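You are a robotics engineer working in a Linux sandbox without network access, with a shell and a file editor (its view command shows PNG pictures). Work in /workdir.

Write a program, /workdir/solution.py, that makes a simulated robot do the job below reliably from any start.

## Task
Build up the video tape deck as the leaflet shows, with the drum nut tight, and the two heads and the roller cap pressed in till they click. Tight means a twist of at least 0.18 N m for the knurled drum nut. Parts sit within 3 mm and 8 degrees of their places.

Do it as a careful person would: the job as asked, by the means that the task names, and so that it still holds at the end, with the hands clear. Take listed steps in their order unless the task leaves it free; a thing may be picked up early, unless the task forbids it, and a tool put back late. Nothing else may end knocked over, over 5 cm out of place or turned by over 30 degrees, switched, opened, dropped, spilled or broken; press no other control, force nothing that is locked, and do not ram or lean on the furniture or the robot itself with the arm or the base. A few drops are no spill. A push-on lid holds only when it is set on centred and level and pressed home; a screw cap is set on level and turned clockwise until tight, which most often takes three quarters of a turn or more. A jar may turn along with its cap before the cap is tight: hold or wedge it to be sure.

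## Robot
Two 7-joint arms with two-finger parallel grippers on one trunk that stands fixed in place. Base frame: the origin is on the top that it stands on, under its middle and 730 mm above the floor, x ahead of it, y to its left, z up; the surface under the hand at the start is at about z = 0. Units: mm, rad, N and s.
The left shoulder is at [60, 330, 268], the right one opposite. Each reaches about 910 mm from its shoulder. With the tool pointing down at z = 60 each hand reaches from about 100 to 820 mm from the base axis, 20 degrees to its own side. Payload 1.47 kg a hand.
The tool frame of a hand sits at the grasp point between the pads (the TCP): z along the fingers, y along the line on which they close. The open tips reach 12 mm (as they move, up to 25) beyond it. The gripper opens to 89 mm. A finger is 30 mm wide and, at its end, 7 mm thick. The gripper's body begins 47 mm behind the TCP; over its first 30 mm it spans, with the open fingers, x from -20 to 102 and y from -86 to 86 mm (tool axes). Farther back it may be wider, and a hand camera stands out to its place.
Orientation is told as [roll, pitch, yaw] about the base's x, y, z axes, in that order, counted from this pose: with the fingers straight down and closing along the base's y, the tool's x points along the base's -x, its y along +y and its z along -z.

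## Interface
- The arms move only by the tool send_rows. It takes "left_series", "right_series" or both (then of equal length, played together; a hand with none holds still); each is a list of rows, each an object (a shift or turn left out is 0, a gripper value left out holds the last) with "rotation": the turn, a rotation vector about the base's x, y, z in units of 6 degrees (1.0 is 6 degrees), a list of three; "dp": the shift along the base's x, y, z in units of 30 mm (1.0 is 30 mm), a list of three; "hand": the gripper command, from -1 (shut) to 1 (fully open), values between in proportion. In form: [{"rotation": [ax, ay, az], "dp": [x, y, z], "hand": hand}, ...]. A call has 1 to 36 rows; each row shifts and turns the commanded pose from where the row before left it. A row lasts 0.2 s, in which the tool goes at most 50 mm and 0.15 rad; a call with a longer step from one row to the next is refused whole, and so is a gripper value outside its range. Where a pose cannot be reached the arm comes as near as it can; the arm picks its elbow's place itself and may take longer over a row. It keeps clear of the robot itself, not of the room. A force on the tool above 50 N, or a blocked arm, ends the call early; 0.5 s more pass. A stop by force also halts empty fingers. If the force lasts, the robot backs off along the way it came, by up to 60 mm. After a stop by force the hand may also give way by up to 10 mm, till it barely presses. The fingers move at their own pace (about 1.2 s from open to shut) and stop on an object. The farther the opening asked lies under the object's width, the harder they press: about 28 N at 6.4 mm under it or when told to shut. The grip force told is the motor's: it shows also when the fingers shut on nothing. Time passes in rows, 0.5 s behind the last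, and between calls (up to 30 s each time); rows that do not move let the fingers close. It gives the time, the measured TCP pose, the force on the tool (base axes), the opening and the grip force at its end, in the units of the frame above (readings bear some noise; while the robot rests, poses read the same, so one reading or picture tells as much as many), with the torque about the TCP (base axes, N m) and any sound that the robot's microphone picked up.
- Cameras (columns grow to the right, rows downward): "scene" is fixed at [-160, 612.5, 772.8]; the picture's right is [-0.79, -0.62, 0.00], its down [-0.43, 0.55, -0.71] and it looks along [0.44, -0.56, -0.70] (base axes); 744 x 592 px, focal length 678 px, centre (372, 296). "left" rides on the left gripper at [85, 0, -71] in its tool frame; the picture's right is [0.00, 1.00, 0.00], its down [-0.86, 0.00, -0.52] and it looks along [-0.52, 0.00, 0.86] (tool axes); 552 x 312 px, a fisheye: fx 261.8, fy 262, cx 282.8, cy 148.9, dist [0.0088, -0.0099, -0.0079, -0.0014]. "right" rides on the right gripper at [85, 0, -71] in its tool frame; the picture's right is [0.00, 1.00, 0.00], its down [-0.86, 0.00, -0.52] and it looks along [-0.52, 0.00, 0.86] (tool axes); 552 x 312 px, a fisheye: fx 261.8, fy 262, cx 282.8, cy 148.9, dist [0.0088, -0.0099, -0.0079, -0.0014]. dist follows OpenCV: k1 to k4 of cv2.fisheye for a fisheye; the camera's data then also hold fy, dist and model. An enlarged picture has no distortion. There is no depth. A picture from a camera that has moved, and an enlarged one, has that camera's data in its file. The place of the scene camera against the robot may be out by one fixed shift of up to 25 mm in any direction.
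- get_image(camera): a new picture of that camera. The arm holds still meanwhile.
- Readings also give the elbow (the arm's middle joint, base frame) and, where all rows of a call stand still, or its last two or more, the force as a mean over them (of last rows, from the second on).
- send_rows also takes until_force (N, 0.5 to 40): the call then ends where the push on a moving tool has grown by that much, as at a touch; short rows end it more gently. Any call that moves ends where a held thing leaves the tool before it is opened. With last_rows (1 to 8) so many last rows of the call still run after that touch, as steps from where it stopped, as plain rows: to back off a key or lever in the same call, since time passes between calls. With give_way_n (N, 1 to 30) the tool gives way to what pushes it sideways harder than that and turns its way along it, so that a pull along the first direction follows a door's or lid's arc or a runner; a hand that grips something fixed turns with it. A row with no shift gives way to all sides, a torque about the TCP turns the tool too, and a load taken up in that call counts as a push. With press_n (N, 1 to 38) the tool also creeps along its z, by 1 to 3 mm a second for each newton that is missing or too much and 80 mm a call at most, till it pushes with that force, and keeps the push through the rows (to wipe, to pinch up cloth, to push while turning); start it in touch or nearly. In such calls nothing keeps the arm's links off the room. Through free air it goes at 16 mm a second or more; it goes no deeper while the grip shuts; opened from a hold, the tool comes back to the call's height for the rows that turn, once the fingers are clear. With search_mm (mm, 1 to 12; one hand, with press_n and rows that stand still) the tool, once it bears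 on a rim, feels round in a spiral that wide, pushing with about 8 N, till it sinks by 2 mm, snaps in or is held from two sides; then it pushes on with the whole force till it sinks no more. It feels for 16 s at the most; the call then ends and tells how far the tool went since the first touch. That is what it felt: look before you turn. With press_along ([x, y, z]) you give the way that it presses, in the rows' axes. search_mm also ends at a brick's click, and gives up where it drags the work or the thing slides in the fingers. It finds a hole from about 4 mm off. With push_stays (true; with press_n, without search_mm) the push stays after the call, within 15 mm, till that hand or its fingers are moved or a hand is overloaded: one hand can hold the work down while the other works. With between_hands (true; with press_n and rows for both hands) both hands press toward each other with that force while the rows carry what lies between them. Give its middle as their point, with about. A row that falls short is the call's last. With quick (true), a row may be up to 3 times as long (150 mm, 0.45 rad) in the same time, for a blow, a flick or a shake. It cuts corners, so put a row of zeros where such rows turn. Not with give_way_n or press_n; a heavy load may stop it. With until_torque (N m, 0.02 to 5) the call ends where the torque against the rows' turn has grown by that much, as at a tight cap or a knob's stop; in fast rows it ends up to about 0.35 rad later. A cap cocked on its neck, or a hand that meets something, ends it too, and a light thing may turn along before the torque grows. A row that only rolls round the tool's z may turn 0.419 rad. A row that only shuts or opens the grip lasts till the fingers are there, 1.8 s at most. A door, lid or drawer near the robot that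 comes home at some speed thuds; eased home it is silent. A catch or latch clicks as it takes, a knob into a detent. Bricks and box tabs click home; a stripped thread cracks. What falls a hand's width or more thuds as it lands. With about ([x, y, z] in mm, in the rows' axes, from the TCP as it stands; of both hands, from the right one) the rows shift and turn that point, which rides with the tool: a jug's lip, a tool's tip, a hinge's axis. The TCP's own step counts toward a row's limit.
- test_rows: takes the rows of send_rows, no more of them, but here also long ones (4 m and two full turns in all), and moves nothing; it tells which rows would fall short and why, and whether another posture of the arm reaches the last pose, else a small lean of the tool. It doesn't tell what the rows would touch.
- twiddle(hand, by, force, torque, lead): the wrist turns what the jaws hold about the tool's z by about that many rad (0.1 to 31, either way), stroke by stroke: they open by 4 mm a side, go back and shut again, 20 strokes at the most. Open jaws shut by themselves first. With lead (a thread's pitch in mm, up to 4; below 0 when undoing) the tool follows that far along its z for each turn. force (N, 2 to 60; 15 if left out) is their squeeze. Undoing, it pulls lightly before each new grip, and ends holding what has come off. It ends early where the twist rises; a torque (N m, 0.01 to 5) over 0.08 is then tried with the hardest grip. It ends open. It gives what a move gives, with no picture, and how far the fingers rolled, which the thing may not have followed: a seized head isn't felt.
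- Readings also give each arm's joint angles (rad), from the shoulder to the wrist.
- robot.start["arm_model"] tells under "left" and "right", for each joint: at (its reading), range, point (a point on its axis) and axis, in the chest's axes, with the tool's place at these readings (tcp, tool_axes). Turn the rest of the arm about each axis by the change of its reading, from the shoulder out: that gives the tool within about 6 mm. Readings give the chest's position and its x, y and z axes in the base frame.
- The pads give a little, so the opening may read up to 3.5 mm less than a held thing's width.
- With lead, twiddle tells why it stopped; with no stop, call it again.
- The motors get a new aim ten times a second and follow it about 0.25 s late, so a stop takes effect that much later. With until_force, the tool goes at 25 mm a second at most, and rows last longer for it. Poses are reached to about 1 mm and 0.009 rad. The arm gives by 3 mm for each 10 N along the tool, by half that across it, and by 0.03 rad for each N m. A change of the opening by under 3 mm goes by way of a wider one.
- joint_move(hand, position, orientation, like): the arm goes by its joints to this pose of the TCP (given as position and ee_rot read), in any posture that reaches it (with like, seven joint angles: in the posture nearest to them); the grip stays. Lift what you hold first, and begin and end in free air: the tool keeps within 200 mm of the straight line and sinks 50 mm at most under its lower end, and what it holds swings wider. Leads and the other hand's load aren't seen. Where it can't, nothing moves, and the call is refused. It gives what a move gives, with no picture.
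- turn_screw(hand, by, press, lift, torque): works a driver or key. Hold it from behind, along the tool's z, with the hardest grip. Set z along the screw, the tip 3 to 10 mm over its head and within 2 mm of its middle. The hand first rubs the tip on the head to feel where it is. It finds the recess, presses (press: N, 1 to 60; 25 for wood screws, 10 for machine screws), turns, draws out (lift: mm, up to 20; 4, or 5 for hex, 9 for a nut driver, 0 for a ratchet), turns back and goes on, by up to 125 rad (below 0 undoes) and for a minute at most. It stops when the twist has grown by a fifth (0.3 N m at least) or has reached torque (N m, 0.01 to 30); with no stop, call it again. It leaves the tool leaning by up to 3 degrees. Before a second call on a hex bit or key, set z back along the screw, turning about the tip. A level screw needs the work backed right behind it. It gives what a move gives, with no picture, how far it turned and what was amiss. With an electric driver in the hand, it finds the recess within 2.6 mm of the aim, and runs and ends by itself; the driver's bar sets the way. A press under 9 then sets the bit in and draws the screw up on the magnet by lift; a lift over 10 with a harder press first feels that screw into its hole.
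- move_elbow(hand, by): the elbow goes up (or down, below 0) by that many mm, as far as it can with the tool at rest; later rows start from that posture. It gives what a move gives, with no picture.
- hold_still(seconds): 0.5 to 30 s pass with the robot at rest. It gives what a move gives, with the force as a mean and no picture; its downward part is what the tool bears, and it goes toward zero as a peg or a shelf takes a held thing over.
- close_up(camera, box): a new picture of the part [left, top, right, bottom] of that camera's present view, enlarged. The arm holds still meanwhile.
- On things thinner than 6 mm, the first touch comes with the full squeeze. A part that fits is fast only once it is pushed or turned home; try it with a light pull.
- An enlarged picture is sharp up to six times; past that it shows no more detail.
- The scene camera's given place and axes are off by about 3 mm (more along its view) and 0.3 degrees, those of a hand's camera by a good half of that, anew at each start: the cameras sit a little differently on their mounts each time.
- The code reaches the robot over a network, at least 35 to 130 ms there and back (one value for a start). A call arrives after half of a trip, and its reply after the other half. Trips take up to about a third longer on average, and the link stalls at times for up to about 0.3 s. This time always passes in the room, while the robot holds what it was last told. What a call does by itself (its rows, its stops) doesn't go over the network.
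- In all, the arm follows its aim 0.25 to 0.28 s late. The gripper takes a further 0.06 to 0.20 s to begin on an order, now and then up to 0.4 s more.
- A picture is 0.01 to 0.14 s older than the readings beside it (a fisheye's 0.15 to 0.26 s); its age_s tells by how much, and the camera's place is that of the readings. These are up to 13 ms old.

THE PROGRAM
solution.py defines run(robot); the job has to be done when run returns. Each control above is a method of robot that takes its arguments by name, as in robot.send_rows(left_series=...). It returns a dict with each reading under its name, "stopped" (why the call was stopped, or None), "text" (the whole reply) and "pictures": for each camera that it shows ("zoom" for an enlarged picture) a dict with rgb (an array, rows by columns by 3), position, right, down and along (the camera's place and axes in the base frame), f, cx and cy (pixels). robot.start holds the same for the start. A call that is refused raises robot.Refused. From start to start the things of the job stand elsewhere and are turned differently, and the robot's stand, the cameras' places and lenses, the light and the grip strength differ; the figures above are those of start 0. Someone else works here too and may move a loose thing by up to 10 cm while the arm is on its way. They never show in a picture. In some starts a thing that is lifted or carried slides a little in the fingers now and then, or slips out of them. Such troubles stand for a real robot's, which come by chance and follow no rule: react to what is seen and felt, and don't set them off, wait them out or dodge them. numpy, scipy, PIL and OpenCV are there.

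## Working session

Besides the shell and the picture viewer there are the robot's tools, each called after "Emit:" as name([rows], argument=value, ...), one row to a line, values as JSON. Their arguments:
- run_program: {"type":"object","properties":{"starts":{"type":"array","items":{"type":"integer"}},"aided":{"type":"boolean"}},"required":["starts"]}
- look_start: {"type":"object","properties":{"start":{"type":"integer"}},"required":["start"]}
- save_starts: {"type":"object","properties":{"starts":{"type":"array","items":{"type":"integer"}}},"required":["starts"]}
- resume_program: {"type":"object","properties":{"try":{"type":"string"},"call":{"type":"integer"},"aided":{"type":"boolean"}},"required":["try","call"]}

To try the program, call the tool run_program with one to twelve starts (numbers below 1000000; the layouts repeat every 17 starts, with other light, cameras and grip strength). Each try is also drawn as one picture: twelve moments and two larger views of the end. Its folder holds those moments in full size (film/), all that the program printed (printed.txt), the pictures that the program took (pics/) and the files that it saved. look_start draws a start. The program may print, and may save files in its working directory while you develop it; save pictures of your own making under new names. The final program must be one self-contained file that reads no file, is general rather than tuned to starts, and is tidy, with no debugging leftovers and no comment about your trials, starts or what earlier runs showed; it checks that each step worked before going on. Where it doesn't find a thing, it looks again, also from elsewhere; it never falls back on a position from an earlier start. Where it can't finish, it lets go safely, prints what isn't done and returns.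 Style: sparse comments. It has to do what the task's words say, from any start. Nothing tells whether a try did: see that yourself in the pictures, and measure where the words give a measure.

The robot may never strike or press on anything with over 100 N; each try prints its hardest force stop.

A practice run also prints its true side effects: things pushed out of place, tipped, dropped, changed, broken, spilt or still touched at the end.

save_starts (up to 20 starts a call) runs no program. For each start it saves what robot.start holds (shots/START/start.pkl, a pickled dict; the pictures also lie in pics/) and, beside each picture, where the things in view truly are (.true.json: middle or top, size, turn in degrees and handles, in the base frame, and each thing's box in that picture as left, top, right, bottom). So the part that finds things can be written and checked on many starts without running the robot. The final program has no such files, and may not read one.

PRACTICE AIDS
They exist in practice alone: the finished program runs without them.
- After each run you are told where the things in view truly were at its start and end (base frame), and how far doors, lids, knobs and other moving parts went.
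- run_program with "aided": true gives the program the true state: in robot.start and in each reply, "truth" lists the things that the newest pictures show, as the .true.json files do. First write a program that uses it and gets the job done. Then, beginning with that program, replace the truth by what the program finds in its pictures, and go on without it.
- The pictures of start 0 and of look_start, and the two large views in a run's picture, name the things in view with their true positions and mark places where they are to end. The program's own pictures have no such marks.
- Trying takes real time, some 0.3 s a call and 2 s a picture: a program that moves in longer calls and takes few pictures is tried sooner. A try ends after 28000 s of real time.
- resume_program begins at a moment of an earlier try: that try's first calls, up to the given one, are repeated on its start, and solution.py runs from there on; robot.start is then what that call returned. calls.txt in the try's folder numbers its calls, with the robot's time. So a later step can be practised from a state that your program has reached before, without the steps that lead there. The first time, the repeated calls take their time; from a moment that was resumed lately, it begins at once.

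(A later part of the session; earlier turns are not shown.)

```bash
cd /workdir && cat src/d_arm.py src/e_hand.py
```

```text
# ---------------------------------------------------------------- the arms' geometry

UPPER, FORE, WRIST = np.array([52.5, 0, 293]), np.array([-77.5, 0, 342.5]), np.array([-76, 0, 246.8])
FLIP = np.diag([-1., -1., 1.])
LINKS = [  # link, two ends and radius of each capsule of the right arm; the left is its mirror image
    (0, (0, 0, -220), (0, 0, -100), 52), (0, (0, -20, -50), (0, -25, 0), 50), (0, (0, 10, 0), (0, 40, 0), 52),
    (1, (0, 85, 0), (0, 85, 100), 50), (1, (0, 40, 120), (0, 0, 135), 50),
    (2, (0, 0, 180), (30, 0, 260), 48), (2, (52, 20, 293), (52, -45, 293), 48),
    (3, (0, -87, 0), (-70, -85, 60), 48), (3, (-77, -40, 70), (-77, 0, 75), 48), (3, (-77, 0, 110), (-77, 0, 185), 47),
    (4, (0, -25, -130), (0, -62, -85), 34), (4, (0, -62, -55), (0, -55, 0), 39),
    (5, (0, -20, 0), (0, 18, 0), 42), (5, (-35, 10, -12), (-76, 0, -36), 41), (5, (-76, 0, 0), (-76, 0, 70), 40)]
LINK_PLAY = np.array([0, 6, 18, 18, 10, 6, 0])  # the robot picks its elbow's place itself


def balls_along(a, b, radius, gap):
    a, b = np.array(a, float), np.array(b, float)
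    centres = np.linspace(a, b, int(np.ceil(np.linalg.norm(b - a) / gap)) + 1)
    return np.c_[centres, np.full(len(centres), radius)]


def hand_balls(width):
    """Balls (x, y, z, radius in tool axes) that cover the hand at this opening."""
    tip, half = tip_reach(width), width / 2
    balls = [balls_along((0, 0, -165), (0, 0, -140), 41, 25), balls_along((0, -16, -115), (0, 16, -115), 35, 32),
             balls_along((0, -24, -88), (0, 24, -88), 30, 24), balls_along((0, -30, -66), (0, 30, -66), 24, 20),
             balls_along((70, 0, -88), (40, 0, -120), 13, 16), [[87, 0, -72, 25]]]
    for s in (-1, 1):
        balls.append([[-41, s * 6, -91, 16], [-41, s * 6, -106, 16], [0, s * 42, -161, 15]])
        balls.append(balls_along((-12, s * (half + 3.5), tip - 3), (12, s * (half + 3.5), tip - 3), 4, 6))
        for z in (14, 26, 38):
            balls.append(balls_along((-9, s * (half + 7), tip - z), (9, s * (half + 7), tip - z), 7.5, 9))
        balls.append(balls_along((0, s * (half + 10), tip - 55), (0, s * (half + 25), tip - 77), 19, 28))
        balls.append([[0, s * (half + 13), tip - 92, 17]])
    return np.vstack(balls)


class Solids:
    """Boxes and upright cylinders that the arms have to keep clear of."""

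    def __init__(self):
        self.boxes, self.cylinders = [], []

    def add_box(self, low, high, T=np.eye(4)):
        low, high = np.array(low, float), np.array(high, float)
        self.boxes.append((inverse(T @ pose((low + high) / 2)), (high - low) / 2))

    def add_cylinder(self, x, y, radius, top):
        self.cylinders.append((x, y, radius, top))

    def add_shape(self, shape, T):
        for x, y, r, z0, z1 in shape.rounds[shape.rounds[:, 4] - shape.rounds[:, 3] > 1]:
            if lean(T) < .03:
                top = apply(T, [x, y, z1])
                self.add_cylinder(top[0], top[1], r, top[2])
            else:
                self.add_box((x - r, y - r, z0), (x + r, y + r, z1), T)
        for low, high in shape.blocks[np.ptp(shape.blocks, axis=1).min(1) > .5]:
            self.add_box(low, high, T)

    def distance(self, points):
        flat = points.reshape(-1, 3)
        best = np.full(len(flat), 200.)
        low = np.flatnonzero(flat[:, 2] < 180)
        near = flat[low]
        for T, half in self.boxes:
            among = slice(None) if half.max() > 160 or half[2] > 30 else low
            d = abs(apply(T, flat[among])) - half
            outside = np.maximum(d, 0)
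            inside = np.minimum(np.maximum(np.maximum(d[:, 0], d[:, 1]), d[:, 2]), 0)
            best[among] = np.minimum(best[among], np.sqrt(np.einsum('ij,ij->i', outside, outside)) + inside)
        for x, y, radius, top in self.cylinders:
            a, b = np.hypot(near[:, 0] - x, near[:, 1] - y) - radius, near[:, 2] - top
            best[low] = np.minimum(best[low], np.where((a > 0) & (b > 0), np.hypot(a, b), np.maximum(a, b)))
        return best.reshape(points.shape[:-1])

    def hides(self, eye, points):
        return (self.distance(points + np.linspace(0, .7, 12)[:, None, None] * (eye - points)) < 0).any(0)


class Arm:
    """Kinematics and shape of one arm."""

    def __init__(self, side, start):
        model = start['arm_model'][side]
        self.side = side
        self.shoulder = np.array(model['point'][0]) + start['chest position']
        self.mirror = round(model['axis'][0][2])
        self.sign = np.array([self.mirror, 1.] * 4)[:7]
        self.low, self.high = np.array(model['range']).T
        self.links = [np.vstack([balls_along(a, b, r, 42) for k, a, b, r in LINKS if k == link])
                      * [1, self.mirror, 1, 1] for link in range(6)]

    def frames(self, q):
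        q = np.atleast_2d(q) * self.sign
        R = [rot_z(q[:, 0])]
        for j in range(1, 7):
            R.append(R[-1] @ (rot_y if j % 2 else rot_z)(q[:, j]))
        R[6] = R[6] @ FLIP
        shoulder = np.tile(self.shoulder, (len(q), 1))
        elbow = shoulder + R[2] @ UPPER
        wrist = elbow + R[3] @ FORE
        return R, [shoulder, shoulder, shoulder, elbow, wrist, wrist, wrist + R[5] @ WRIST]

    def tool(self, q):
        R, t = self.frames(q)
        return pose(t[6][0], R[6][0])

    def postures(self, poses, steps=72):
        """All postures that reach these tool poses, sampled over the last joint, and which pose each is for."""
        poses = np.asarray(poses)
        index = np.repeat(np.arange(len(poses)), steps)
        q7 = np.tile(np.linspace(-2.85, 2.85, steps), len(poses))
        R6 = (poses[:, :3, :3] @ FLIP)[index] @ rot_z(-q7)
        d = poses[index, :3, 3] - R6 @ WRIST - self.shoulder
        a, b = np.linalg.norm(UPPER), np.linalg.norm(FORE)
        bend = ((d * d).sum(1) - a * a - b * b) / (2 * a * b)
        q4 = np.arctan2(UPPER[0], UPPER[2]) - np.arctan2(FORE[0], FORE[2]) + np.arccos(bend.clip(-1, 1))
        v4, v6 = rot_y(-q4) @ UPPER + FORE, np.einsum('nji,nj->ni', R6, d)
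        k = v4[:, 2] / np.hypot(v6[:, 0], v6[:, 2])
        ok = (abs(bend) < .99) & (abs(k) < 1)
        index, q4, q7, R6, v4, v6, k = (v[ok] for v in (index, q4, q7, R6, v4, v6, k))
        found, owner = [], []
        for s6 in (1, -1):
            q6 = wrap(s6 * np.arccos(k) - np.arctan2(v6[:, 0], v6[:, 2]))
            u = np.einsum('nij,nj->ni', rot_y(q6), v6)
            q5 = wrap(np.arctan2(0, v4[:, 0]) - np.arctan2(u[:, 1], u[:, 0]))
            M = R6 @ rot_y(-q6) @ rot_z(-q5) @ rot_y(-q4)
            for s in (1, -1):
                q = np.stack([np.arctan2(s * M[:, 1, 2], s * M[:, 0, 2]), s * np.arccos(M[:, 2, 2].clip(-1, 1)),
                              np.arctan2(s * M[:, 2, 1], -s * M[:, 2, 0]), q4, q5, q6, q7], 1) * self.sign
                keep = self.room_to_limits(q) > .12
                found.append(q[keep])
                owner.append(index[keep])
        return np.concatenate(found), np.concatenate(owner)

    def room_to_limits(self, q):
        return np.minimum(q - self.low, self.high - q).min(-1)

    def strain(self, q):
        """A cost that grows near the joints' limits, in twisted postures and where the arm steers badly."""
        room = self.room_to_limits(q)
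        stiff = np.maximum(.35 - abs(q[..., 1]), 0) + np.maximum(.35 - abs(np.sin(q[..., 5])), 0)
        twisted = np.maximum(abs(q[..., :4]) - [2.3, 1.05, 2.1, 2.5], 0) @ [2, 4, 4, 3]
        return np.where(room > .1, 5 * np.maximum(.45 - room, 0) + 2 * stiff + twisted, np.inf)

    def follow(self, q, goals, steps=8):
        """The postures along straight tool moves from q to goals, as the robot's least-motion rule gives them."""
        q, goals = np.array(q, ndmin=2), np.array(goals, ndmin=3)
        R, t = self.frames(q)
        p0, R0 = t[6], R[6]
        twist = turn_vector(goals[:, :3, :3] @ R0.transpose(0, 2, 1))
        trail = []
        for share in np.r_[1:steps + 1, steps] / steps:
            aim = turn(twist * share) @ R0
            error = np.c_[(p0 + (goals[:, :3, 3] - p0) * share - t[6]) / 1000, turn_vector(aim @ R[6].transpose(0, 2, 1))]
            axes = np.stack([R[j][:, :, 1 if j % 2 else 2] * self.sign[j] for j in range(7)], 1)
            J = np.concatenate([np.cross(axes, t[6][:, None] - np.stack(t, 1)) / 1000, axes], 2)
            q = q + (J @ np.linalg.solve(J.transpose(0, 2, 1) @ J + 1e-5 * np.eye(6), error[..., None]))[..., 0]
            R, t = self.frames(q)
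            trail.append(q)
        return np.stack(trail, 1), np.linalg.norm(t[6] - goals[:, :3, 3], axis=1)

    def balls(self, q, hand):
        """Centres (posture, ball, 3), radii and link numbers of the balls that cover arm and hand."""
        R, t = self.frames(q)
        shapes = self.links + [hand]
        centres = [s[:, :3] @ R[j].transpose(0, 2, 1) + t[j][:, None] for j, s in enumerate(shapes)]
        return (np.concatenate(centres, 1), np.concatenate([s[:, 3] for s in shapes]),
                np.repeat(np.arange(7), [len(s) for s in shapes]))


def ball_gap(a, ra, b, rb):
    """Least gap, for each posture, between two sets of balls."""
    square = (a * a).sum(-1)[..., :, None] + (b * b).sum(-1)[..., None, :] - 2 * a @ np.swapaxes(b, -1, -2)
    return (np.sqrt(np.maximum(square, 0)) - ra[:, None] - rb).min((-1, -2))


class Space:
    """Where one arm, with its hand and load, may go among the solids and the other arm."""

    def __init__(self, arm, hand, solids, other, ceiling, play):
        self.arm, self.hand, self.solids, self.other, self.ceiling, self.play = arm, hand, solids, other, ceiling, play

    def clearance(self, q):
        shape = np.shape(q)[:-1]
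        q = np.reshape(q, (-1, 7))
        if not len(q):
            return np.zeros(shape)
        c, r, link = self.arm.balls(q, self.hand)
        moving = link > 0
        gap = (self.solids.distance(c[:, moving]) - r[moving] - self.play * LINK_PLAY[link[moving]]).min(1)
        bulky = (r > 12) | (np.arange(len(r)) % 4 == 0)
        gap = np.minimum(gap, ball_gap(c[:, moving & bulky], r[moving & bulky], *self.other) - 25)
        for first, second, slack in ((link < 2, link > 3, 8), (link < 4, link == 6, 8), (link < 1, link == 3, 0),
                                     (link < 1, link == 6, 18 + 15 * self.play), (link == 4, (link == 6) & (r < 35), 0)):
            gap = np.minimum(gap, ball_gap(c[:, first], r[first], c[:, second & bulky], r[second & bulky]) - slack)
        return gap.reshape(shape)

    def out_of_bounds(self, q):
        """How far the tool is above or behind the space in front of the robot."""
        tcp = self.arm.frames(q)[1][6]
        return np.maximum(np.maximum(tcp[:, 2] - self.ceiling, 100 - tcp[:, 0]), 0)

    def passable(self, a, b, margin):
        """Whether the straight joint move from a to b is clear."""
        q = np.linspace(a, b, int(abs(b - a).max() / .05) + 3)
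        out = self.out_of_bounds(q)
        if out.max() > max(out[0], out[-1]) + 40 or len(q) > 12 and self.clearance(q[3:-3:5]).min() < min(margin, 0):
            return False
        gap = self.clearance(q)
        way = np.linspace(0, abs(b - a).max(), len(q))
        needed = np.minimum(margin, np.minimum(gap[0] - 2 + 20 * way, gap[-1] - 2 + 20 * way[::-1]))
        return bool((gap >= needed).all())

    def lifted(self, q):
        """The postures near q in which the tool is a little higher, and a little nearer to the front's middle."""
        T = self.arm.tool(q)
        inward = unit(np.array([380, self.arm.shoulder[1] * .6, T[2, 3]]) - T[:3, 3])
        goals = [shifted(T, UP * up + inward * aside) for up, aside in ((70, 0), (70, 70), (160, 40), (0, 90))]
        return list(self.arm.follow([q] * len(goals), goals)[0][:, -1])

    def route(self, start, goal, rounds, seed=0, margin=15):
        """Postures after start, joined by clear joint moves, that end at goal; none if no way is found."""
        if self.passable(start, goal, margin):
            return self.legs(start, goal)
        rng = np.random.default_rng(seed)
        trees = [[[start]], [[goal]]]
        aims = [self.lifted((start + goal) / 2) + self.lifted(start), self.lifted(goal)]
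        for attempt in range(rounds):
            side = attempt % 2
            mine, theirs = trees[side], trees[1 - side]
            spread = min(.15 + attempt / 300, 1)
            q = aims[side].pop(0) if aims[side] else start + (goal - start) * rng.random() + rng.normal(size=7) * spread
            branch = min(mine, key=lambda path: np.linalg.norm(path[-1] - q))
            if self.arm.strain(q) > 2.5 or self.out_of_bounds(q)[0] or self.clearance(q) < margin:
                continue
            if self.passable(branch[-1], q, margin):
                mine.append(branch + [q])
                for far in sorted(theirs, key=lambda path: np.linalg.norm(path[-1] - q))[:3]:
                    if self.passable(q, far[-1], margin):
                        path = mine[-1] + far[::-1]
                        return self.shorten(path[::-1] if side else path, margin)
        return []

    def shorten(self, path, margin):
        kept, i = [], 0
        while i < len(path) - 1:
            j = next(j for j in range(len(path) - 1, i, -1) if j == i + 1 or self.passable(path[i], path[j], margin))
            kept += self.legs(path[i], path[j])
            i = j
        return kept

    def legs(self, a, b):
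        """The joint move from a to b, cut into pieces on which the tool keeps near a straight line."""
        tcp = self.arm.frames(np.linspace(a, b, 17))[1][6]
        share = ((tcp - tcp[0]) @ unit(tcp[-1] - tcp[0])).clip(0, np.linalg.norm(tcp[-1] - tcp[0]))
        astray = np.linalg.norm(tcp - tcp[0] - share[:, None] * unit(tcp[-1] - tcp[0]), axis=1)
        if astray.max() < 130 and tcp[:, 2].min() > min(tcp[0, 2], tcp[-1, 2]) - 30:
            return [b]
        return self.legs(a, (a + b) / 2) + self.legs((a + b) / 2, b)


# ---------------------------------------------------------------- moving a hand

SAFE_HEIGHT = 92.


def viewer(target, distance, azimuth, elevation):
    """The tool pose from which the camera sees target, along this direction, a little above its own axis."""
    flat = np.array([np.cos(azimuth), np.sin(azimuth), 0])
    ahead = flat * np.cos(elevation) - UP * np.sin(elevation)
    right = np.cross(flat, UP)
    R = np.c_[right, np.cross(ahead, right), ahead] @ turn([-8 * DEG, 0, 0])
    return pose(target - distance * ahead, R) @ inverse(CAMERA_ON_TOOL)


class Hand:
    """One arm with its gripper and camera."""

    def __init__(self, cell, side):
        self.cell, self.side = cell, side
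        self.arm = Arm(side, cell.reading)
        self.lens = cell.reading['pictures'][side]
        self.mount, self.calibrated, self.mat = np.eye(4), False, None
        self.part, self.held, self.hold = None, None, None
        self.other, self.parked = None, False
        self.aim = self.tool

    def read(self, name):
        return np.array(self.cell.reading[f'{self.side}_{name}'], float)

    @property
    def q(self):
        return self.read('joint angles')

    @property
    def width(self):
        return float(self.read('width'))

    @property
    def tool(self):
        return pose(self.read('position'), Rotation.from_euler('xyz', self.read('ee_rot')).as_matrix() @ DOWN)

    def balls(self):
        load = [np.r_[self.part.middle(self.held), self.part.bulk]] if self.part else []
        return np.vstack([hand_balls(self.width), *load])

    def space(self, solids, balls):
        centres, radii, _ = self.other.arm.balls(self.other.q, self.other.balls())
        other = centres[0][radii > 12], radii[radii > 12]
        return Space(self.arm, balls, solids, other, 380 if self.part else 540, self.cell.play)

    def send(self, rows, goal=None, **options):
        """Sends rows that lead to goal. The arm stops a little off its aim each time, so the aim is kept track of."""
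        reply = self.cell.command('send_rows', **{self.side + '_series': rows}, **options)
        goal, tool = self.aim if goal is None else goal, self.tool
        miss = tool[:3, 3] - goal[:3, 3]
        if reply['stopped'] or 'press_n' in options:
            way = UP if 'press_n' in options else unit(goal[:3, 3] - self.aim[:3, 3])
            goal = shifted(goal, way * (miss @ way))
            miss = tool[:3, 3] - goal[:3, 3]
        turned_off = np.linalg.norm(turn_vector(goal[:3, :3].T @ tool[:3, :3])) > .012
        self.aim = tool if turned_off or np.linalg.norm(miss) > 2.5 else shifted(goal, miss / 6)
        return reply

    def grip(self, width):
        return self.send([{'hand': float(np.clip(width / 44.5 - 1, -1, 1))}, {}])

    def press(self, force, rows=6):
        """Presses straight down, and tells whether something clicked."""
        reply = self.send([{}] * rows, press_n=force, press_along=[0, 0, -1])
        return any(word in str(reply.get('heard')) for word in ('snap', 'click'))

    def glide(self, goal, step=20., sweep=.08, **options):
        """Moves the tool straight to goal, step mm and sweep rad to a row, and tells why it stopped short, if it did."""
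        while True:
            shift, twist = goal[:3, 3] - self.aim[:3, 3], turn_vector(goal[:3, :3] @ self.aim[:3, :3].T)
            count = int(max(np.linalg.norm(shift) / step, np.linalg.norm(twist) / sweep)) + 1
            row = {'dp': (shift / count / 30).tolist(), 'rotation': (twist / count / (6 * DEG)).tolist()}
            share, before = min(36 / count, 1), self.tool
            stopped = self.send([row] * min(count, 36), nudge(self.aim, np.r_[shift, twist] * share), **options)['stopped']
            if stopped or count <= 36 or np.allclose(before, self.tool, atol=.3):
                return stopped

    def creep(self, goal):
        """Moves to goal near things, and gives up at a touch."""
        if self.glide(goal, 5, .04, until_force=5):
            raise Trouble('the hand met something')
        if np.linalg.norm((self.tool - goal)[:3, 3]) > 3.5 or np.linalg.norm((self.tool - goal)[:3, :3]) > .06:
            raise Trouble('the hand does not get to its place')

    def rise(self):
        """Lifts the hand straight up into free air."""
        goal = raised(self.aim, self.balls())
        if goal[2, 3] > self.aim[2, 3] + 3 and self.glide(goal, 5, until_force=12):
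            raise Trouble('the hand was stopped as it rose')

    def settle(self, goal, within=.5):
        """Brings the tool to goal, trying until it has come to rest close to it."""
        for attempt in range(10):
            if self.glide(goal, 8):
                raise Trouble('the hand was stopped on its way')
            miss = self.tool[:3, 3] - goal[:3, 3]
            if np.linalg.norm(miss * [1, 1, .4]) < within + .04 * attempt:
                return
        if np.linalg.norm(miss) > 2.5:
            raise Trouble('the hand does not get to its place')

    def options(self, paths, costs, solids, balls, toll):
        """(cost, path number, posture at its first pose) for straight paths that the arm can follow, best first.
        The toll for getting into a posture counts for the choice, but isn't part of the cost."""
        order, found = np.argsort(costs)[:min(np.isfinite(costs).sum(), 160)], []
        for first in range(0, len(order), 32):
            if not found or with_toll(found, toll)[0][0] > costs[order[first]] + 2:
                found += self.options_among(order[first:first + 32], paths, costs, self.space(solids, balls), toll)
        return sorted(found, key=lambda option: option[0] + toll(option[2]))

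    def options_among(self, chosen, paths, costs, space, toll):
        q, index = self.arm.postures(paths[chosen, -1], 40)
        index = chosen[index]
        cost = costs[index] + toll(q) + self.arm.strain(q)
        keep = np.argsort(cost)[:900]
        gap = space.clearance(q[keep])
        order = np.argsort(cost[keep] + crowding(gap))[:min(60, (gap > 3).sum())]
        q, index, gap = q[keep][order], index[keep][order], gap[order]
        strain = self.arm.strain(q)
        for leg in range(paths.shape[1] - 2, -1, -1):
            if len(q):
                trail, miss = self.arm.follow(q, paths[index, leg], 5)
                gap = np.where(miss < .5, np.minimum(gap, space.clearance(trail[:, :5]).min(1)), -1)
                strain = np.maximum(strain, self.arm.strain(trail).max(1))
                q = trail[:, -1]
        cost = costs[index] + strain + crowding(gap)
        return [(cost[k], index[k], q[k]) for k in np.flatnonzero(np.isfinite(cost))]

    def toll(self):
        return effort(self.q, self.part is not None)

    def travel(self, options):
        """Takes the arm through free air to the best of the options that it can get to; gives its path number."""
        space = self.space(self.cell.room.solids(SAFE_HEIGHT), self.balls())
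        options = with_toll([o for o in options if space.clearance(o[2]) > 1], self.toll())
        near = [o for o in options[:12] if o[0] < options[0][0] + 1]
        tries = [(o, 0) for o in near] + [(o, 60) for o in near[:4]] + [(o, 500) for o in options[:2] + options[4::6][:10]]
        for seed, ((_, index, goal), rounds) in enumerate(tries):
            path = space.route(self.q, goal, rounds, seed)
            self.parked &= not path
            if path and all(self.swing(q) for q in path):
                return index
        raise Trouble(f'the {self.side} arm finds no free way')

    def swing(self, q):
        T = self.arm.tool(q)
        try:
            reply = self.cell.command('joint_move', hand=self.side, position=T[:3, 3].tolist(), like=q.tolist(),
                                      orientation=Rotation.from_matrix(T[:3, :3] @ DOWN).as_euler('xyz').tolist())
        except self.cell.robot.Refused:
            return False
        self.aim = pose(self.tool[:3, 3], T[:3, :3])
        if reply['stopped']:
            self.aim = self.tool
            raise Trouble('the arm was stopped on its way')
        return abs(self.q - q).max() < .3

    def free_options(self, poses, costs=None):
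        solids, balls, poses = self.cell.room.solids(SAFE_HEIGHT), self.balls(), np.array(poses)
        costs = np.zeros(len(poses)) if costs is None else np.array(costs, float)
        return self.options(poses[:, None], costs + crowding(hand_gap(solids, balls, poses)), solids, balls, self.toll())

    def look(self, target, size):
        """An enlarged picture, about size mm across, around target."""
        self.cell.rest()
        v = apply(inverse(self.tool @ CAMERA_ON_TOOL), target)
        lens, aside = self.lens, np.hypot(v[0], v[1]) + 1e-9
        frame = np.array(np.shape(lens['rgb'])[1::-1], float)
        half = np.clip(np.arctan2(size / 2, np.linalg.norm(v)) * lens['f'], 30, frame[1] / 2)
        middle = np.array([lens['cx'], lens['cy']]) + lens['f'] * np.arctan2(aside, v[2]) * v[:2] / aside
        middle = np.clip(middle, half, frame - half)
        reply = self.cell.robot.close_up(camera=self.side, box=np.r_[middle - half, middle + half].tolist())
        return View(reply['pictures']['zoom'], self.tool, self.width, self.mount, self.links(self.q), self.mat)

    def links(self, q):
        """Centres and radii of the balls that cover this arm, at q, and the other arm with its hand."""
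        centres, radii, link = self.arm.balls(q, self.balls())
        theirs, their_radii, _ = self.other.arm.balls(self.other.q, self.other.balls())
        return np.vstack([centres[0][link < 6], theirs[0]]), np.r_[radii[link < 6], their_radii]

    def view_options(self, target, size, choices, solids):
        """Options for seeing target from these (distance, azimuth, elevation, cost), with the arms out of the way."""
        poses = np.array([viewer(target, *choice[:3]) for choice in choices])
        eyes = (poses @ CAMERA_ON_TOOL)[:, :3, 3]
        rays = target + unit(eyes - target)[:, None] * np.arange(25, 200, 8)[:, None]
        costs = np.array([choice[3] for choice in choices]) + np.maximum(15 - solids.distance(rays).min(1), 0) / 4
        field = np.vstack([target + circle(size * share, count) for share, count in ((.1, 3), (.3, 8), (.5, 12))])
        return [(cost + 12 * behind_balls(eyes[k], field, *self.links(q)).mean(), k, q)
                for cost, k, q in self.free_options(poses, costs)]


def effort(start, loaded):
    """The cost of getting from the posture start to another; with a load, the wrist should not have to swing over."""
    def toll(q):
        change = abs(q - start)
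        return (.35 if loaded else .25) * np.linalg.norm(change, axis=-1) + (change[..., 4] > 2) * (8 if loaded else .6)
    return toll


def with_toll(options, toll):
    return sorted([(cost + toll(q), k, q) for cost, k, q in options], key=lambda option: option[0])


def raised(T, balls):
    """T, lifted if need be until the balls are in free air."""
    return shifted(T, UP * max(SAFE_HEIGHT + 12 - (apply(T, balls[:, :3])[:, 2] - balls[:, 3]).min(), 0))


def hand_gap(solids, balls, poses):
    """The least gap between the solids and the balls of a hand at each of these poses."""
    centres = balls[:, :3] @ poses[:, :3, :3].transpose(0, 2, 1) + poses[:, None, :3, 3]
    return (solids.distance(centres) - balls[:, 3]).min(1)


def crowding(gap):
    return np.where(gap > 3, np.maximum(35 - gap, 0) ** 2 / 400, np.inf)
```

```bash
cd /workdir && cat src/f_room.py src/h_cell.py
```

```text
# ---------------------------------------------------------------- the room

CELL = 3.
PLAN_X, PLAN_Y = np.meshgrid(np.arange(-120, 800, CELL), np.arange(-620, 620, CELL))
BOARD_TOP, SHELF_TOP = 9., 400.
BOARD = Shape(blocks=[((-110, -150, BOARD_TOP - .8), (110, 150, BOARD_TOP), 'wood')], gap=5)


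def mat_colour(views):
    """The mat's colour to this camera; it is the bluest large thing on the table."""
    rgb = np.vstack([cv2.blur(view.rgb, (3, 3))[::4, ::4].reshape(-1, 3) for view in views]).astype(float)
    warmth = np.log((rgb[:, 0] + 8) / (rgb[:, 2] + 8))
    return np.median(rgb[warmth < np.percentile(warmth, 10) + .1], 0)


def plan(views, paint, z):
    """A map of the table at height z: the mean of what paint gives for the views that show each place."""
    points = np.dstack([PLAN_X, PLAN_Y, 0 * PLAN_X + z])
    total, count = 0 * PLAN_X, 0 * PLAN_X
    for view in views:
        pixels = view.project(points)
        total += sample(paint(view) * view.clear(), pixels)
        count += sample(view.clear(), pixels)
    return total / np.maximum(count, 1)


def best_rectangle(values, half, yaws, rim=10):
    """The pose of the rectangle that holds high values and has low ones round it, and their mean inside."""
    reach = int(np.hypot(*half) / CELL + 2 * rim / CELL)
    x, y = np.mgrid[-reach:reach + 1, -reach:reach + 1][::-1] * CELL
    found = []
    for yaw in yaws:
        out = np.maximum(abs(x * np.cos(yaw) + y * np.sin(yaw)) - half[0], abs(y * np.cos(yaw) - x * np.sin(yaw)) - half[1])
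        inside = np.clip(.5 - out / CELL, 0, 1)
        score = cv2.filter2D(values.astype(np.float32), -1, 2 * inside - (out < rim), borderType=cv2.BORDER_CONSTANT)
        at = np.unravel_index(score.argmax(), score.shape)
        found.append((score[at] / inside.sum(), pose((PLAN_X[at], PLAN_Y[at], 0), rot_z(yaw))))
    return max(found, key=lambda f: f[0])


def level(T):
    return pose([*T[:2, 3], 0], rot_z(heading(T)))


def fit_flat(shape, T, views, reaches=(5, 4, 3, 2, 1.5, 1, .7, .5, .4), slack=20):
    return level(fit(shape, T, views, [slack, slack, .01, 1e-4, 1e-4, slack / 150], reaches))


def support(shape, T, views):
    """The share of the shape's edges that these views bear out."""
    shares, counts = np.array([edge_support(shape, T, view) for view in views]).T
    return shares @ counts / max(counts.sum(), 1)


class Room:
    """The walls, the leaflet, the boards and the deck; until they are seen, the room is taken to be narrow."""

    def __init__(self):
        self.left, self.right, self.back = 450., -490., -100.
        self.leaflet, self.leaflet_half = pose((500, -30, 0)), 300.
        self.boards, self.deck, self.assembly = [], None, deck_shape(True)

    def measure(self, views):
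        mat = plan(views, lambda view: 2 * view.likeness('mat') - 1, 0)
        rows = PLAN_Y[(mat > .5).sum(1) > 50, 0]
        if not len(rows) or np.ptp(rows) < 800:
            raise Trouble('the mat is not seen')
        self.right, self.left, self.back = rows.min() - 28, rows.max() + 30, PLAN_X[0, (mat > .5).sum(0) > 30].min()
        paper = plan(views, lambda view: 1 - 2 * view.ground(), 0) * (PLAN_X > 430)
        score, T = best_rectangle(paper, (20, 212), np.arange(-10, 11) * DEG, 16)
        if score > .5:
            y = np.arange(-330, 331, CELL)
            cells = (apply(T, np.c_[0 * y, y, 0 * y])[:, :2] - [PLAN_X[0, 0], PLAN_Y[0, 0]]) / CELL
            bare = y[sample(cv2.blur(paper, (5, 3)), cells[None])[0] < 0]
            self.leaflet = T @ pose((-20, 0, 0))
            self.leaflet_half = max(217, -bare[bare < 0].max(initial=-330), bare[bare > 0].min(initial=330))

    def find_boards(self, views):
        wood = plan(views, lambda view: view.likeness('wood') - view.likeness('mat'), BOARD_TOP)
        self.boards = []
        for side in (PLAN_Y > 0) & (PLAN_Y < self.left - 30), (PLAN_Y < 0) & (PLAN_Y > self.right + 28):
            score, T = best_rectangle(wood * side, (110, 150), np.arange(0, 180, 2) * DEG)
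            if score > .5:
                self.boards.append(fit_flat(BOARD, T, views))

    def find_deck(self, views):
        plate = plan(views, lambda view: .7 * view.likeness('plate') + .3 - 1.3 * view.ground(), PLATE)
        _, T = best_rectangle(plate * (PLAN_X < self.leaflet[0, 3] + 10), (133, 98), np.arange(0, 180, 2) * DEG)
        starts = [T, T @ pose(R=rot_z(np.pi))] + ([] if self.deck is None else [self.deck])
        poses = [fit_flat(self.assembly, T, views) for T in starts]
        shares = [support(self.assembly, T, views) for T in poses]
        if max(shares) < .22:
            raise Trouble('the deck is not seen')
        self.deck = poses[np.argmax(shares)]

    def levels(self, point, reach):
        """The heights of what a thing within reach of this point may rest on."""
        found, covered = [], False
        for T, half, top in [(board, (110, 150), BOARD_TOP) for board in self.boards] + [(self.deck, (131, 96), PLATE)]:
            out = (abs(apply(inverse(T), point)[:2]) - half).max()
            found += [top] * bool(out < reach)
            covered |= out < -reach
        return sorted(set(found + [0.] * (not covered)))

    def solids(self, floor=0.):
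        solids, big = Solids(), 2000
        solids.add_box((-big, -big, -100), (big, big, floor))
        solids.add_box((-big, -big, 0), (big, self.right, big))
        solids.add_box((-big, self.left, 0), (big, big, SHELF_TOP))
        solids.add_box((self.leaflet[0, 3] + 205, -big, 0), (big, big, big))
        solids.add_box((-big, -big, 0), (-205, big, big))
        solids.add_box((-70, -35, 0), (92, 35, 115))
        solids.add_box((-300, -40, 0), (25, 40, 1200))
        solids.add_cylinder(0, 0, 55, 60)
        for y in (-330, 330):
            solids.add_cylinder(60, y, 64, 25)
        for front, top in ((-2, 70), (20, 135), (44, 200), (66, 268)):
            solids.add_box((front, -self.leaflet_half, 0), (195, self.leaflet_half, top), self.leaflet)
        return solids
# ---------------------------------------------------------------- looking round

class Cell:
    """The robot, and what it knows of the room and the parts."""

    def __init__(self, robot):
        self.robot, self.reading, self.resting = robot, robot.start, False
        self.room, self.parts, self.surveys, self.overview = Room(), parts_in_order(), 0, []
        self.hands = [Hand(self, 'left'), Hand(self, 'right')]
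        self.hands[0].other, self.hands[1].other = self.hands[::-1]
        self.hand, self.play = self.hands[1], 1.

    def command(self, name, **arguments):
        self.reading, self.resting = getattr(self.robot, name)(**arguments), name == 'hold_still'
        return self.reading

    def rest(self):
        if not self.resting:
            self.command('hold_still', seconds=.5)

    def park(self, hand):
        if not hand.parked:
            side = np.sign(hand.arm.shoulder[1])
            hand.travel(hand.free_options([pose((x, side * y, 520), rot_z(a * DEG) @ DOWN)
                                           for x, y in ((230, 380), (300, 350)) for a in range(0, 360, 45)]))
            hand.parked = True

    def park_both(self):
        try:
            self.park(self.hand)
        except Trouble:
            self.park(self.hand.other)
            self.park(self.hand)
        self.park(self.hand.other)

    def draw_in(self):
        """Parks the arms at the start, when the walls are only known to be beyond them."""
        for hand in self.hands:
            (centres,), radii, _ = hand.arm.balls(hand.q, hand.balls())
            self.room.left = max(self.room.left, (centres[:, 1] + radii)[centres[:, 2] - radii < SHELF_TOP].max() + 10)
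            self.room.right = min(self.room.right, (centres[:, 1] - radii).min() - 10)
        self.park_both()
        self.room = Room()

    def use(self, hand):
        """Makes this the working hand; the other one gets out of the way."""
        self.park(hand.other)
        self.hand = hand
        return hand

    def hands_for(self, point):
        return sorted(self.hands, key=lambda hand: abs(point[1] - hand.arm.shoulder[1]) - 150 * (hand is self.hand))

    def things(self, but=None):
        """Shapes and poses of the deck's fittings and of the parts that stand about or are fitted."""
        parts = [(p.shape, self.room.deck @ p.seat if p.fitted else p.T) for p in self.parts if p is not but]
        return [(FITTINGS, self.room.deck)] + [(shape, T) for shape, T in parts if T is not None]

    def obstacles(self, but=None):
        solids = self.room.solids()
        for board in self.room.boards:
            solids.add_box((-110, -150, 0), (110, 150, BOARD_TOP), board)
        solids.add_box((-135, -100, 0), (135, 100, PLATE), self.room.deck)
        for shape, T in self.things(but):
            solids.add_shape(shape, T)
        return solids

    def view(self, target, size, choices, solids=Solids()):
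        """A picture of target from the best of these (distance, azimuth, elevation, cost)."""
        self.hand.travel(self.hand.view_options(target, min(size, 380 if size > 200 else 60), choices, solids))
        return self.hand.look(target, size)

    def tiles(self, points):
        """Wide pictures from above these points, as far as the working hand gets there."""
        choices = [(distance, a * DEG, elevation * DEG, cost) for a in range(0, 360, 90)
                   for distance, elevation, cost in ((400, 90, 0), (420, 78, .4), (450, 66, 1.2))]
        views = []
        for x, y in points:
            try:
                views.append(self.view(np.array([x, y, 10.]), 380, choices))
            except Trouble:
                continue
        if not views:
            raise Trouble('the hand gets to no place to look from')
        return views

    def survey(self):
        """Looks over the whole table, each time from other places, for the boards, the deck and the loose parts."""
        shift = circle(35 * min(self.surveys, 1), 5)[2 * self.surveys % 5]
        points = [(170, 350), (170, 110), (470, 110), (470, 350)] + [(640, 340)] * min(self.surveys, 1)
        self.surveys += 1
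        seen = {}
        for hand in (self.hand, self.hand.other):
            side = np.sign(self.use(hand).arm.shoulder[1])
            seen[hand] = self.tiles([(x + shift[0], side * y + shift[1]) for x, y in points])
            if not hand.calibrated:
                hand.mat = mat_colour(seen[hand])
            for view in seen[hand]:
                view.mat = hand.mat
        views = sum(seen.values(), [])
        if self.room.deck is None:
            self.room.measure(views)
        self.room.find_deck(views)
        for hand in (self.hand, self.hand.other):
            if not hand.calibrated:
                self.calibrate(self.use(hand))
                for view in seen[hand]:
                    view.T = view.tool @ CAMERA_ON_TOOL @ hand.mount
        self.room.find_boards(views)
        self.overview = views
        self.find_parts([part for part in self.parts if not part.fitted])

    def find_parts(self, sought):
        """Looks for these parts in the latest wide pictures."""
        room = self.room
        for part in sought:
            part.T = None
        fixed = room.solids(-50)
        for y0, y1 in (room.left - 16, room.left), (room.right, room.right + 14):
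            fixed.add_box((-200, y0, 0), (900, y1, 70))
        if not any(part.handled for part in sought):
            fixed.add_box((-135, -100, 0), (135, 100, PLATE), room.deck)
        for view in self.overview:
            view.covers, view.maps = view.covers[:1] + [(fixed, np.eye(4))] + self.things(), {}
        free = (fixed.distance(np.dstack([PLAN_X, PLAN_Y, 0 * PLAN_X + 20])) > 4) & (PLAN_X > room.back)
        for part in self.parts:
            if part.T is not None and not part.fitted:
                free &= ~near_on_plan(part.middle(), part.radius)
        share_out(sought, self.overview, room, free & (PLAN_Y < room.left - 22) & (PLAN_Y > room.right + 20))

    def search(self, part, attempt):
        """Looks for a part: round where it was lost, then all over the table; in between, for the next best sighting."""
        if attempt < 2 and part.lost_at is not None:
            if attempt == 0:
                self.use(self.hands_for(part.lost_at)[0])
                self.overview = self.tiles(part.lost_at[:2] + circle(45, 2)[:, :2])
            self.find_parts([part])
        elif attempt % 3 == 2 or not self.overview:
            self.survey()
        else:
            self.find_parts([part])

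    def find_deck(self):
        """Looks for the deck round the place where it was."""
        self.room.find_deck(self.tiles(self.room.deck[:2, 3] + circle(70, 3)[:, :2]))

    def calibrate(self, hand):
        """Finds how the camera sits on the hand, from pictures of the deck from four sides."""
        for attempt in range(4):
            target, views = apply(self.room.deck, [0, 0, PLATE]), []
            for side in range(20 * attempt, 360, 90):
                choices = [((side + a) * DEG, e * DEG, abs(a) / 20 + (e - 62) / 10) for a in range(-60, 61, 20) for e in (62, 72, 82, 95)]
                hand.travel(hand.free_options([viewer(target, 270, a, e) for a, e, _ in choices], [c[2] for c in choices]))
                views.append(hand.look(target, 300))
            deck, mount = fit_mount(self.room.assembly, self.room.deck, views)
            if min(support(self.room.assembly, deck, [view]) for view in views) > .42:
                self.room.deck, hand.mount, hand.calibrated = deck, mount, True
                return
            self.find_deck()
        raise Trouble('the camera cannot be matched to the deck')

    def inspect(self, part):
        """Settles a loose part's pose from two close pictures; gives these, or none if the part isn't there."""
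        solids, views = self.obstacles(part), []
        point, reach = part.middle(), 12
        for heights in ((230, 88, 0), (260, 76, .6), (300, 64, 1.5)), ((220, 52, 0), (250, 60, .5), (300, 50, .8), (300, 70, 2)):
            choices = [(d, a * DEG, e * DEG, cost + self.view_cost(part, views, a * DEG, e * DEG))
                       for d, e, cost in heights for a in range(0, 360, 20)]
            views.append(self.view(point, 110, choices, solids))
            views[-1].covers += [(shape, T) for shape, T in self.things(part) if shape is FITTINGS or np.linalg.norm(T[:3, 3] - point) < 150]
            part.T, share, edges = pin_down(part, views, point, reach, self.room, 1)
            if .2 < share < .62 and len(views) > 1:
                part.T, share, edges = pin_down(part, views, point, reach, self.room, 2)
            needed = part.crisp * (.2 + .2 * len(views)) * max(1 - .03 * len(part.not_at), .75)
            if share < .24 + .05 * len(views) or edges < needed or stands_free(part, part.T, views[0], self.room) < .3:
                part.not_at.append(point)
                part.lose(point)
                return []
            point, reach = part.middle(), 6
        return views

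    @staticmethod
    def view_cost(part, views, azimuth, elevation):
        """A second picture should come from another side than the first, and show a head's marks."""
        if not views:
            return 0
        back = UP * np.sin(elevation) - np.array([np.cos(azimuth), np.sin(azimuth), 0]) * np.cos(elevation)
        first = unit(views[0].eye - part.middle())
        cost = max(30 - np.arccos(min(back @ first, 1)) / DEG, 0) / 5
        if not part.round:
            face = part.T[:3, np.ptp(part.shape.blocks[-1], axis=0).argmin()]
            cost += 10 * max(.55 - max(abs(face @ back), abs(face @ first)), 0)
        return cost


def fit_mount(shape, deck, views):
    """The deck's pose and the camera's true seat on its mount, from views of the deck from several sides."""
    mount = np.eye(4)
    slack = np.array([50, 50, .02, 1e-4, 1e-4, 1, 2, 2, 3, .004, .004, .004])
    for reach in (5, 4, 4, 3, 3, 2, 2, 1.5, 1, .7, .5, .4, .3, .3):
        rows, sides = [np.diag(1 / slack)], [-np.r_[np.zeros(6), mount[:3, 3], turn_vector(mount[:3, :3])] / slack]
        for view in views:
            a, b, points = edge_equations(shape, deck, view, view.edges(shape, deck), reach)
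            pull = a[:, :3] @ view.T[:3, :3]
            rows.append(np.c_[a, -pull, -np.cross(apply(inverse(view.T), points), pull)])
            sides.append(b)
        a = np.vstack(rows)
        step = np.linalg.solve(a.T @ a, a.T @ np.concatenate(sides))
        deck, mount = level(nudge(deck, step[:6])), mount @ pose(step[6:9], turn(step[9:]))
        for view in views:
            view.T = view.tool @ CAMERA_ON_TOOL @ mount
    return deck, mount
```

```bash
cd /workdir && cat src/i_grasp.py
```

```text
# ---------------------------------------------------------------- planning a grip

PAD_HALF = 15.
WIDE, NARROW = 14., 7.
NUT_STROKES = 2., 1.


class Hold:
    """A way to grip a part: the tool's pose in the part's axes, the width between the fingers, and a cost."""

    def __init__(self, part, T, width, pitch, cost):
        self.T, self.width, self.pitch, self.cost = T, width, pitch, cost
        self.depth = tip_reach(width) - apply(inverse(T), part.shape.points)[:, 2].min()


def holds(part, over_end):
    """Ways to grip the part from its top end, or from its bottom end; best first."""
    half, (low, high), end = part.half, part.zone, np.eye(4)
    floors, contact = [(low, 0), (low + 3, .4)], (low - 3, high)
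    if low > 4 and part.radius < 2 * half.max():
        floors, contact = floors + [(3, .6)], (0, high)
    if over_end:
        end, floors, contact = part.flip, [(3, 0), (6, .4)], (0, part.height)
        if part.round:
            radius, z0, z1 = part.shape.rounds[part.shape.rounds[:, 2].argmax(), 2:]
            half, contact = (radius, radius), (part.height - z1, part.height - z0)
    found = []
    for side in range(1 if part.round else 2):
        width, across = 2 * half[1 - side], 0 if part.round else half[side] - 2
        touch = np.array([(x, 0, z) for x in (-across, 0, across) for z in np.linspace(*contact, 40)])
        for pitch in np.arange(-90, 91, 15) * DEG:
            R = rot_y(pitch) @ DOWN
            for offset in (0, -5, 5, -10, 10):
                for floor, cost in floors:
                    tip = np.array([offset, 0, floor + PAD_HALF * abs(np.sin(pitch))])
                    on_pad = (touch - tip) @ R
                    on_pad = touch[(abs(on_pad[:, 0]) < PAD_HALF - 2) & (on_pad[:, 2] < 0) & (on_pad[:, 2] > -35)]
                    length = np.ptp(on_pad[:, 2]) if len(on_pad) else 0
                    if length > 4.5:
                        T = end @ pose(R=rot_z(side * np.pi / 2)) @ pose(tip - tip_reach(width) * R[:, 2], R)
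                        found.append(Hold(part, T, width, pitch, cost + abs(offset) / 8 + max(11 - length, 0) / 3))
    return sorted(found, key=lambda hold: hold.cost)


class Reach:
    """The ways for a hand to come, with a hold, to a part at one of several poses."""

    def __init__(self, hand, part, hold, poses, costs, solids, sweep=0., leeway=0.):
        self.hand, self.part, self.hold, self.solids, self.sweep, self.leeway = hand, part, hold, solids, sweep, leeway
        self.poses, self.grips = poses, poses @ hold.T
        self.open = hand_balls(hold.width + WIDE)
        self.bulk = self.open[self.open[:, 3] > 12]
        tilt = np.arccos(np.clip(-self.grips[:, 2, 2], -1, 1))
        self.costs = np.where(tilt < 80 * DEG, costs + (tilt / (40 * DEG)) ** 2, np.inf)
        self.openings = np.zeros(len(poses))
        live = np.isfinite(self.costs)
        self.costs[live] += crowding(hand_gap(solids, self.bulk, self.grips[live]))
        live = np.isfinite(self.costs)
        wide, narrow = self.finger_cost(live, WIDE), self.finger_cost(live, NARROW) + 1
        self.costs[live] += np.minimum(wide, narrow)
        self.openings[live] = hold.width + np.where(wide < narrow, WIDE, NARROW)

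    def finger_cost(self, which, extra):
        balls = np.vstack([hand_balls(self.hold.width), hand_balls(self.hold.width + extra)])
        gap = np.min([hand_gap(self.solids, balls[balls[:, 3] < 12], self.grips[which] @ pose((0, 0, -back)))
                      for back in (0, self.hold.depth / 2, self.hold.depth)], 0)
        return np.where(gap > .8 - self.leeway, np.maximum(2.5 - gap, 0) + np.maximum(10 - gap, 0) / 10, np.inf)

    def options(self, loaded, toll):
        """Options for Hand.travel; a loaded hand comes straight down, an empty one along its fingers."""
        if loaded:
            balls = np.vstack([self.open, np.r_[self.part.middle(inverse(self.hold.T)), self.part.bulk]])
            paths = [[raised(grip, balls), grip] for grip in self.grips]
        else:
            paths = [[raised(before(grip, self.hold), self.open), before(grip, self.hold), grip] for grip in self.grips]
        if self.sweep:
            paths = [path + [rolled(path[-1], -self.sweep)] for path in paths]
        return self.hand.options(np.array(paths), self.costs, self.solids, self.bulk, toll)


def before(grip, hold):
    """The tool's pose with the fingertips a little short of the part."""
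    return grip @ pose((0, 0, -hold.depth - 10))


def rolled(T, angle):
    return pose(T[:3, 3], rot_z(angle) @ T[:3, :3])


def twins(part):
    """The poses that the part has to all appearances."""
    T = part.T
    if part.round and lean(T) > .02:
        T = pose(T[:3, 3], rot_z(np.arctan2(T[1, 2], T[0, 2])) @ rot_y(lean(T)))
    return np.concatenate([T @ part.spins] + [T @ part.flip @ part.spins] * part.two_ended)


def free_places(cell, part, near, turns):
    """Poses, and their costs, in which the part could be set down on the table, turned in one of these ways."""
    points = np.array([(x, y, BOARD_TOP + 45) for x in range(170, 540, 20) for y in range(-380, 381, 20)], float)
    solids = cell.obstacles(part)
    solids.add_box((-135, -100, 0), (135, 100, 60), cell.room.deck)
    for other in cell.parts:
        if other is not part and other.T is not None and not other.fitted:
            solids.add_cylinder(*other.middle()[:2], other.bulk, 60)
    costs = np.linalg.norm(points - near, axis=1) / 400 + np.hypot(points[:, 0] - 380, abs(points[:, 1]) - 270) / 120
    usable = np.flatnonzero(solids.distance(points) > max(part.bulk + 15, 40))
    chosen = []
    for k in usable[np.argsort(costs[usable])]:
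        levels = cell.room.levels(points[k], part.bulk + 10)
        if len(chosen) < 8 and len(levels) == 1 and all(np.hypot(*(points[k] - p)[:2]) > 70 for p, _ in chosen):
            chosen.append((np.r_[points[k, :2], levels], costs[k]))
    poses = [part.resting(point, rot_z(a * DEG) @ R) for point, _ in chosen for a in range(0, 360, 30) for R in turns]
    return np.array(poses).reshape(-1, 4, 4), np.repeat([cost for _, cost in chosen], 12 * len(turns))


def errands(part):
    """What a grip can be for, with a cost: the seat, standing the part up, laying it down, or only moving it."""
    tilt = min(lean(part.T), np.pi - lean(part.T)) if part.two_ended else lean(part.T)
    detour = 4 + 3 * part.moves
    return ([('seat', 0)] * int(tilt < 55 * DEG) + [('stand' if tilt < 115 * DEG else 'lay', detour)]
            + [('move', 2 * detour + 7)] * int(tilt > 10 * DEG))


def goals_for(cell, part, errand):
    """Poses and costs for the end of an errand with the part."""
    if errand == 'seat':
        return cell.room.deck @ part.seat @ part.spins, 0
    if errand == 'back':
        return part.T[None], 0
    turns = {'stand': [np.eye(3)], 'move': [part.T[:3, :3]],
             'lay': [rot_y(s * np.pi / 2) @ rot_z(a * np.pi / 2) for s in (-1, 1) for a in range(1 if part.round else 2)]}[errand]
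    poses, costs = free_places(cell, part, part.middle(), turns)
    if errand == 'move':
        costs = costs + 4 * abs(poses[:, 1, 2] + np.sign(poses[:, 1, 3]) * np.hypot(poses[:, 0, 2], poses[:, 1, 2])) / 2
    return poses, costs


def doubts(hand, part, grips):
    """A cost for each of these tool poses that grows with every failed grip like it."""
    cost = np.zeros(len(grips))
    for by, T in part.failed_grips:
        angle = np.arccos(np.clip(((grips[:, :3, :3] * T[:3, :3]).sum((1, 2)) - 1) / 2, -1, 1))
        cost += 4 * (by is hand) * (np.linalg.norm(grips[:, :3, 3] - T[:3, 3], axis=1) < 30) * np.exp(-(angle / .7) ** 2)
    return cost


def paired_options(take, give):
    """Options for taking the part, each costed together with the best way of putting it down from there."""
    taking = take.options(False, take.hand.toll())
    if not taking or not give:
        return taking
    giving = give.options(True, effort(taking[0][2], True))
    if not giving:
        return []
    if giving[0][0] + effort(taking[0][2], True)(giving[0][2]) > give.costs.min() + 3:
        easiest = give.options(True, lambda q: 0) or giving
        taking, giving = taking + take.options(False, effort(easiest[0][2], True)), giving + easiest
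    costs, _, postures = (np.array(column) for column in zip(*giving))
    return [(cost + (costs + effort(q, True)(postures)).min(), k, q) for cost, k, q in taking]


def plan_grip(cell, hand, part, errand):
    """The cost of the best hold with which the hand can run the errand, its Reach for the part, and the options."""
    solids, poses = cell.obstacles(part), twins(part)
    candidates = holds(part, errand == 'lay') + (holds(part, True) if errand == 'move' and not part.two_ended else [])
    if errand == 'seat':
        candidates = [hold for hold in candidates if abs(hold.pitch) < 35 * DEG and not (part.screws and hold.T[0, 3])]
    goals, costs = goals_for(cell, part, errand)
    sweep = NUT_STROKES[-1] * (errand == 'seat' and part.screws)
    ranked = []
    for hold in candidates if len(goals) else ():
        take = Reach(hand, part, hold, poses, doubts(hand, part, poses @ hold.T), solids)
        if np.isfinite(take.costs).any():
            give = errand != 'move' and Reach(hand, part, hold, goals, costs, solids, sweep)
            cost = hold.cost + 4 * abs(hold.pitch) * (errand == 'seat')
            ranked.append((cost + take.costs.min() + (give and give.costs.min()), cost, take, give))
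    best, tried = (np.inf, None, []), []
    for least, cost, take, give in sorted(ranked, key=lambda entry: entry[0]):
        if best[0] <= least + 3.5:
            break
        tried.append((take.hold.pitch, take.hold.width))
        options = paired_options(take, give) if tried.count(tried[-1]) < 3 else []
        if options:
            best = min(best, (cost + with_toll(options, hand.toll())[0][0], take, options), key=lambda plan: plan[0])
    return best
```

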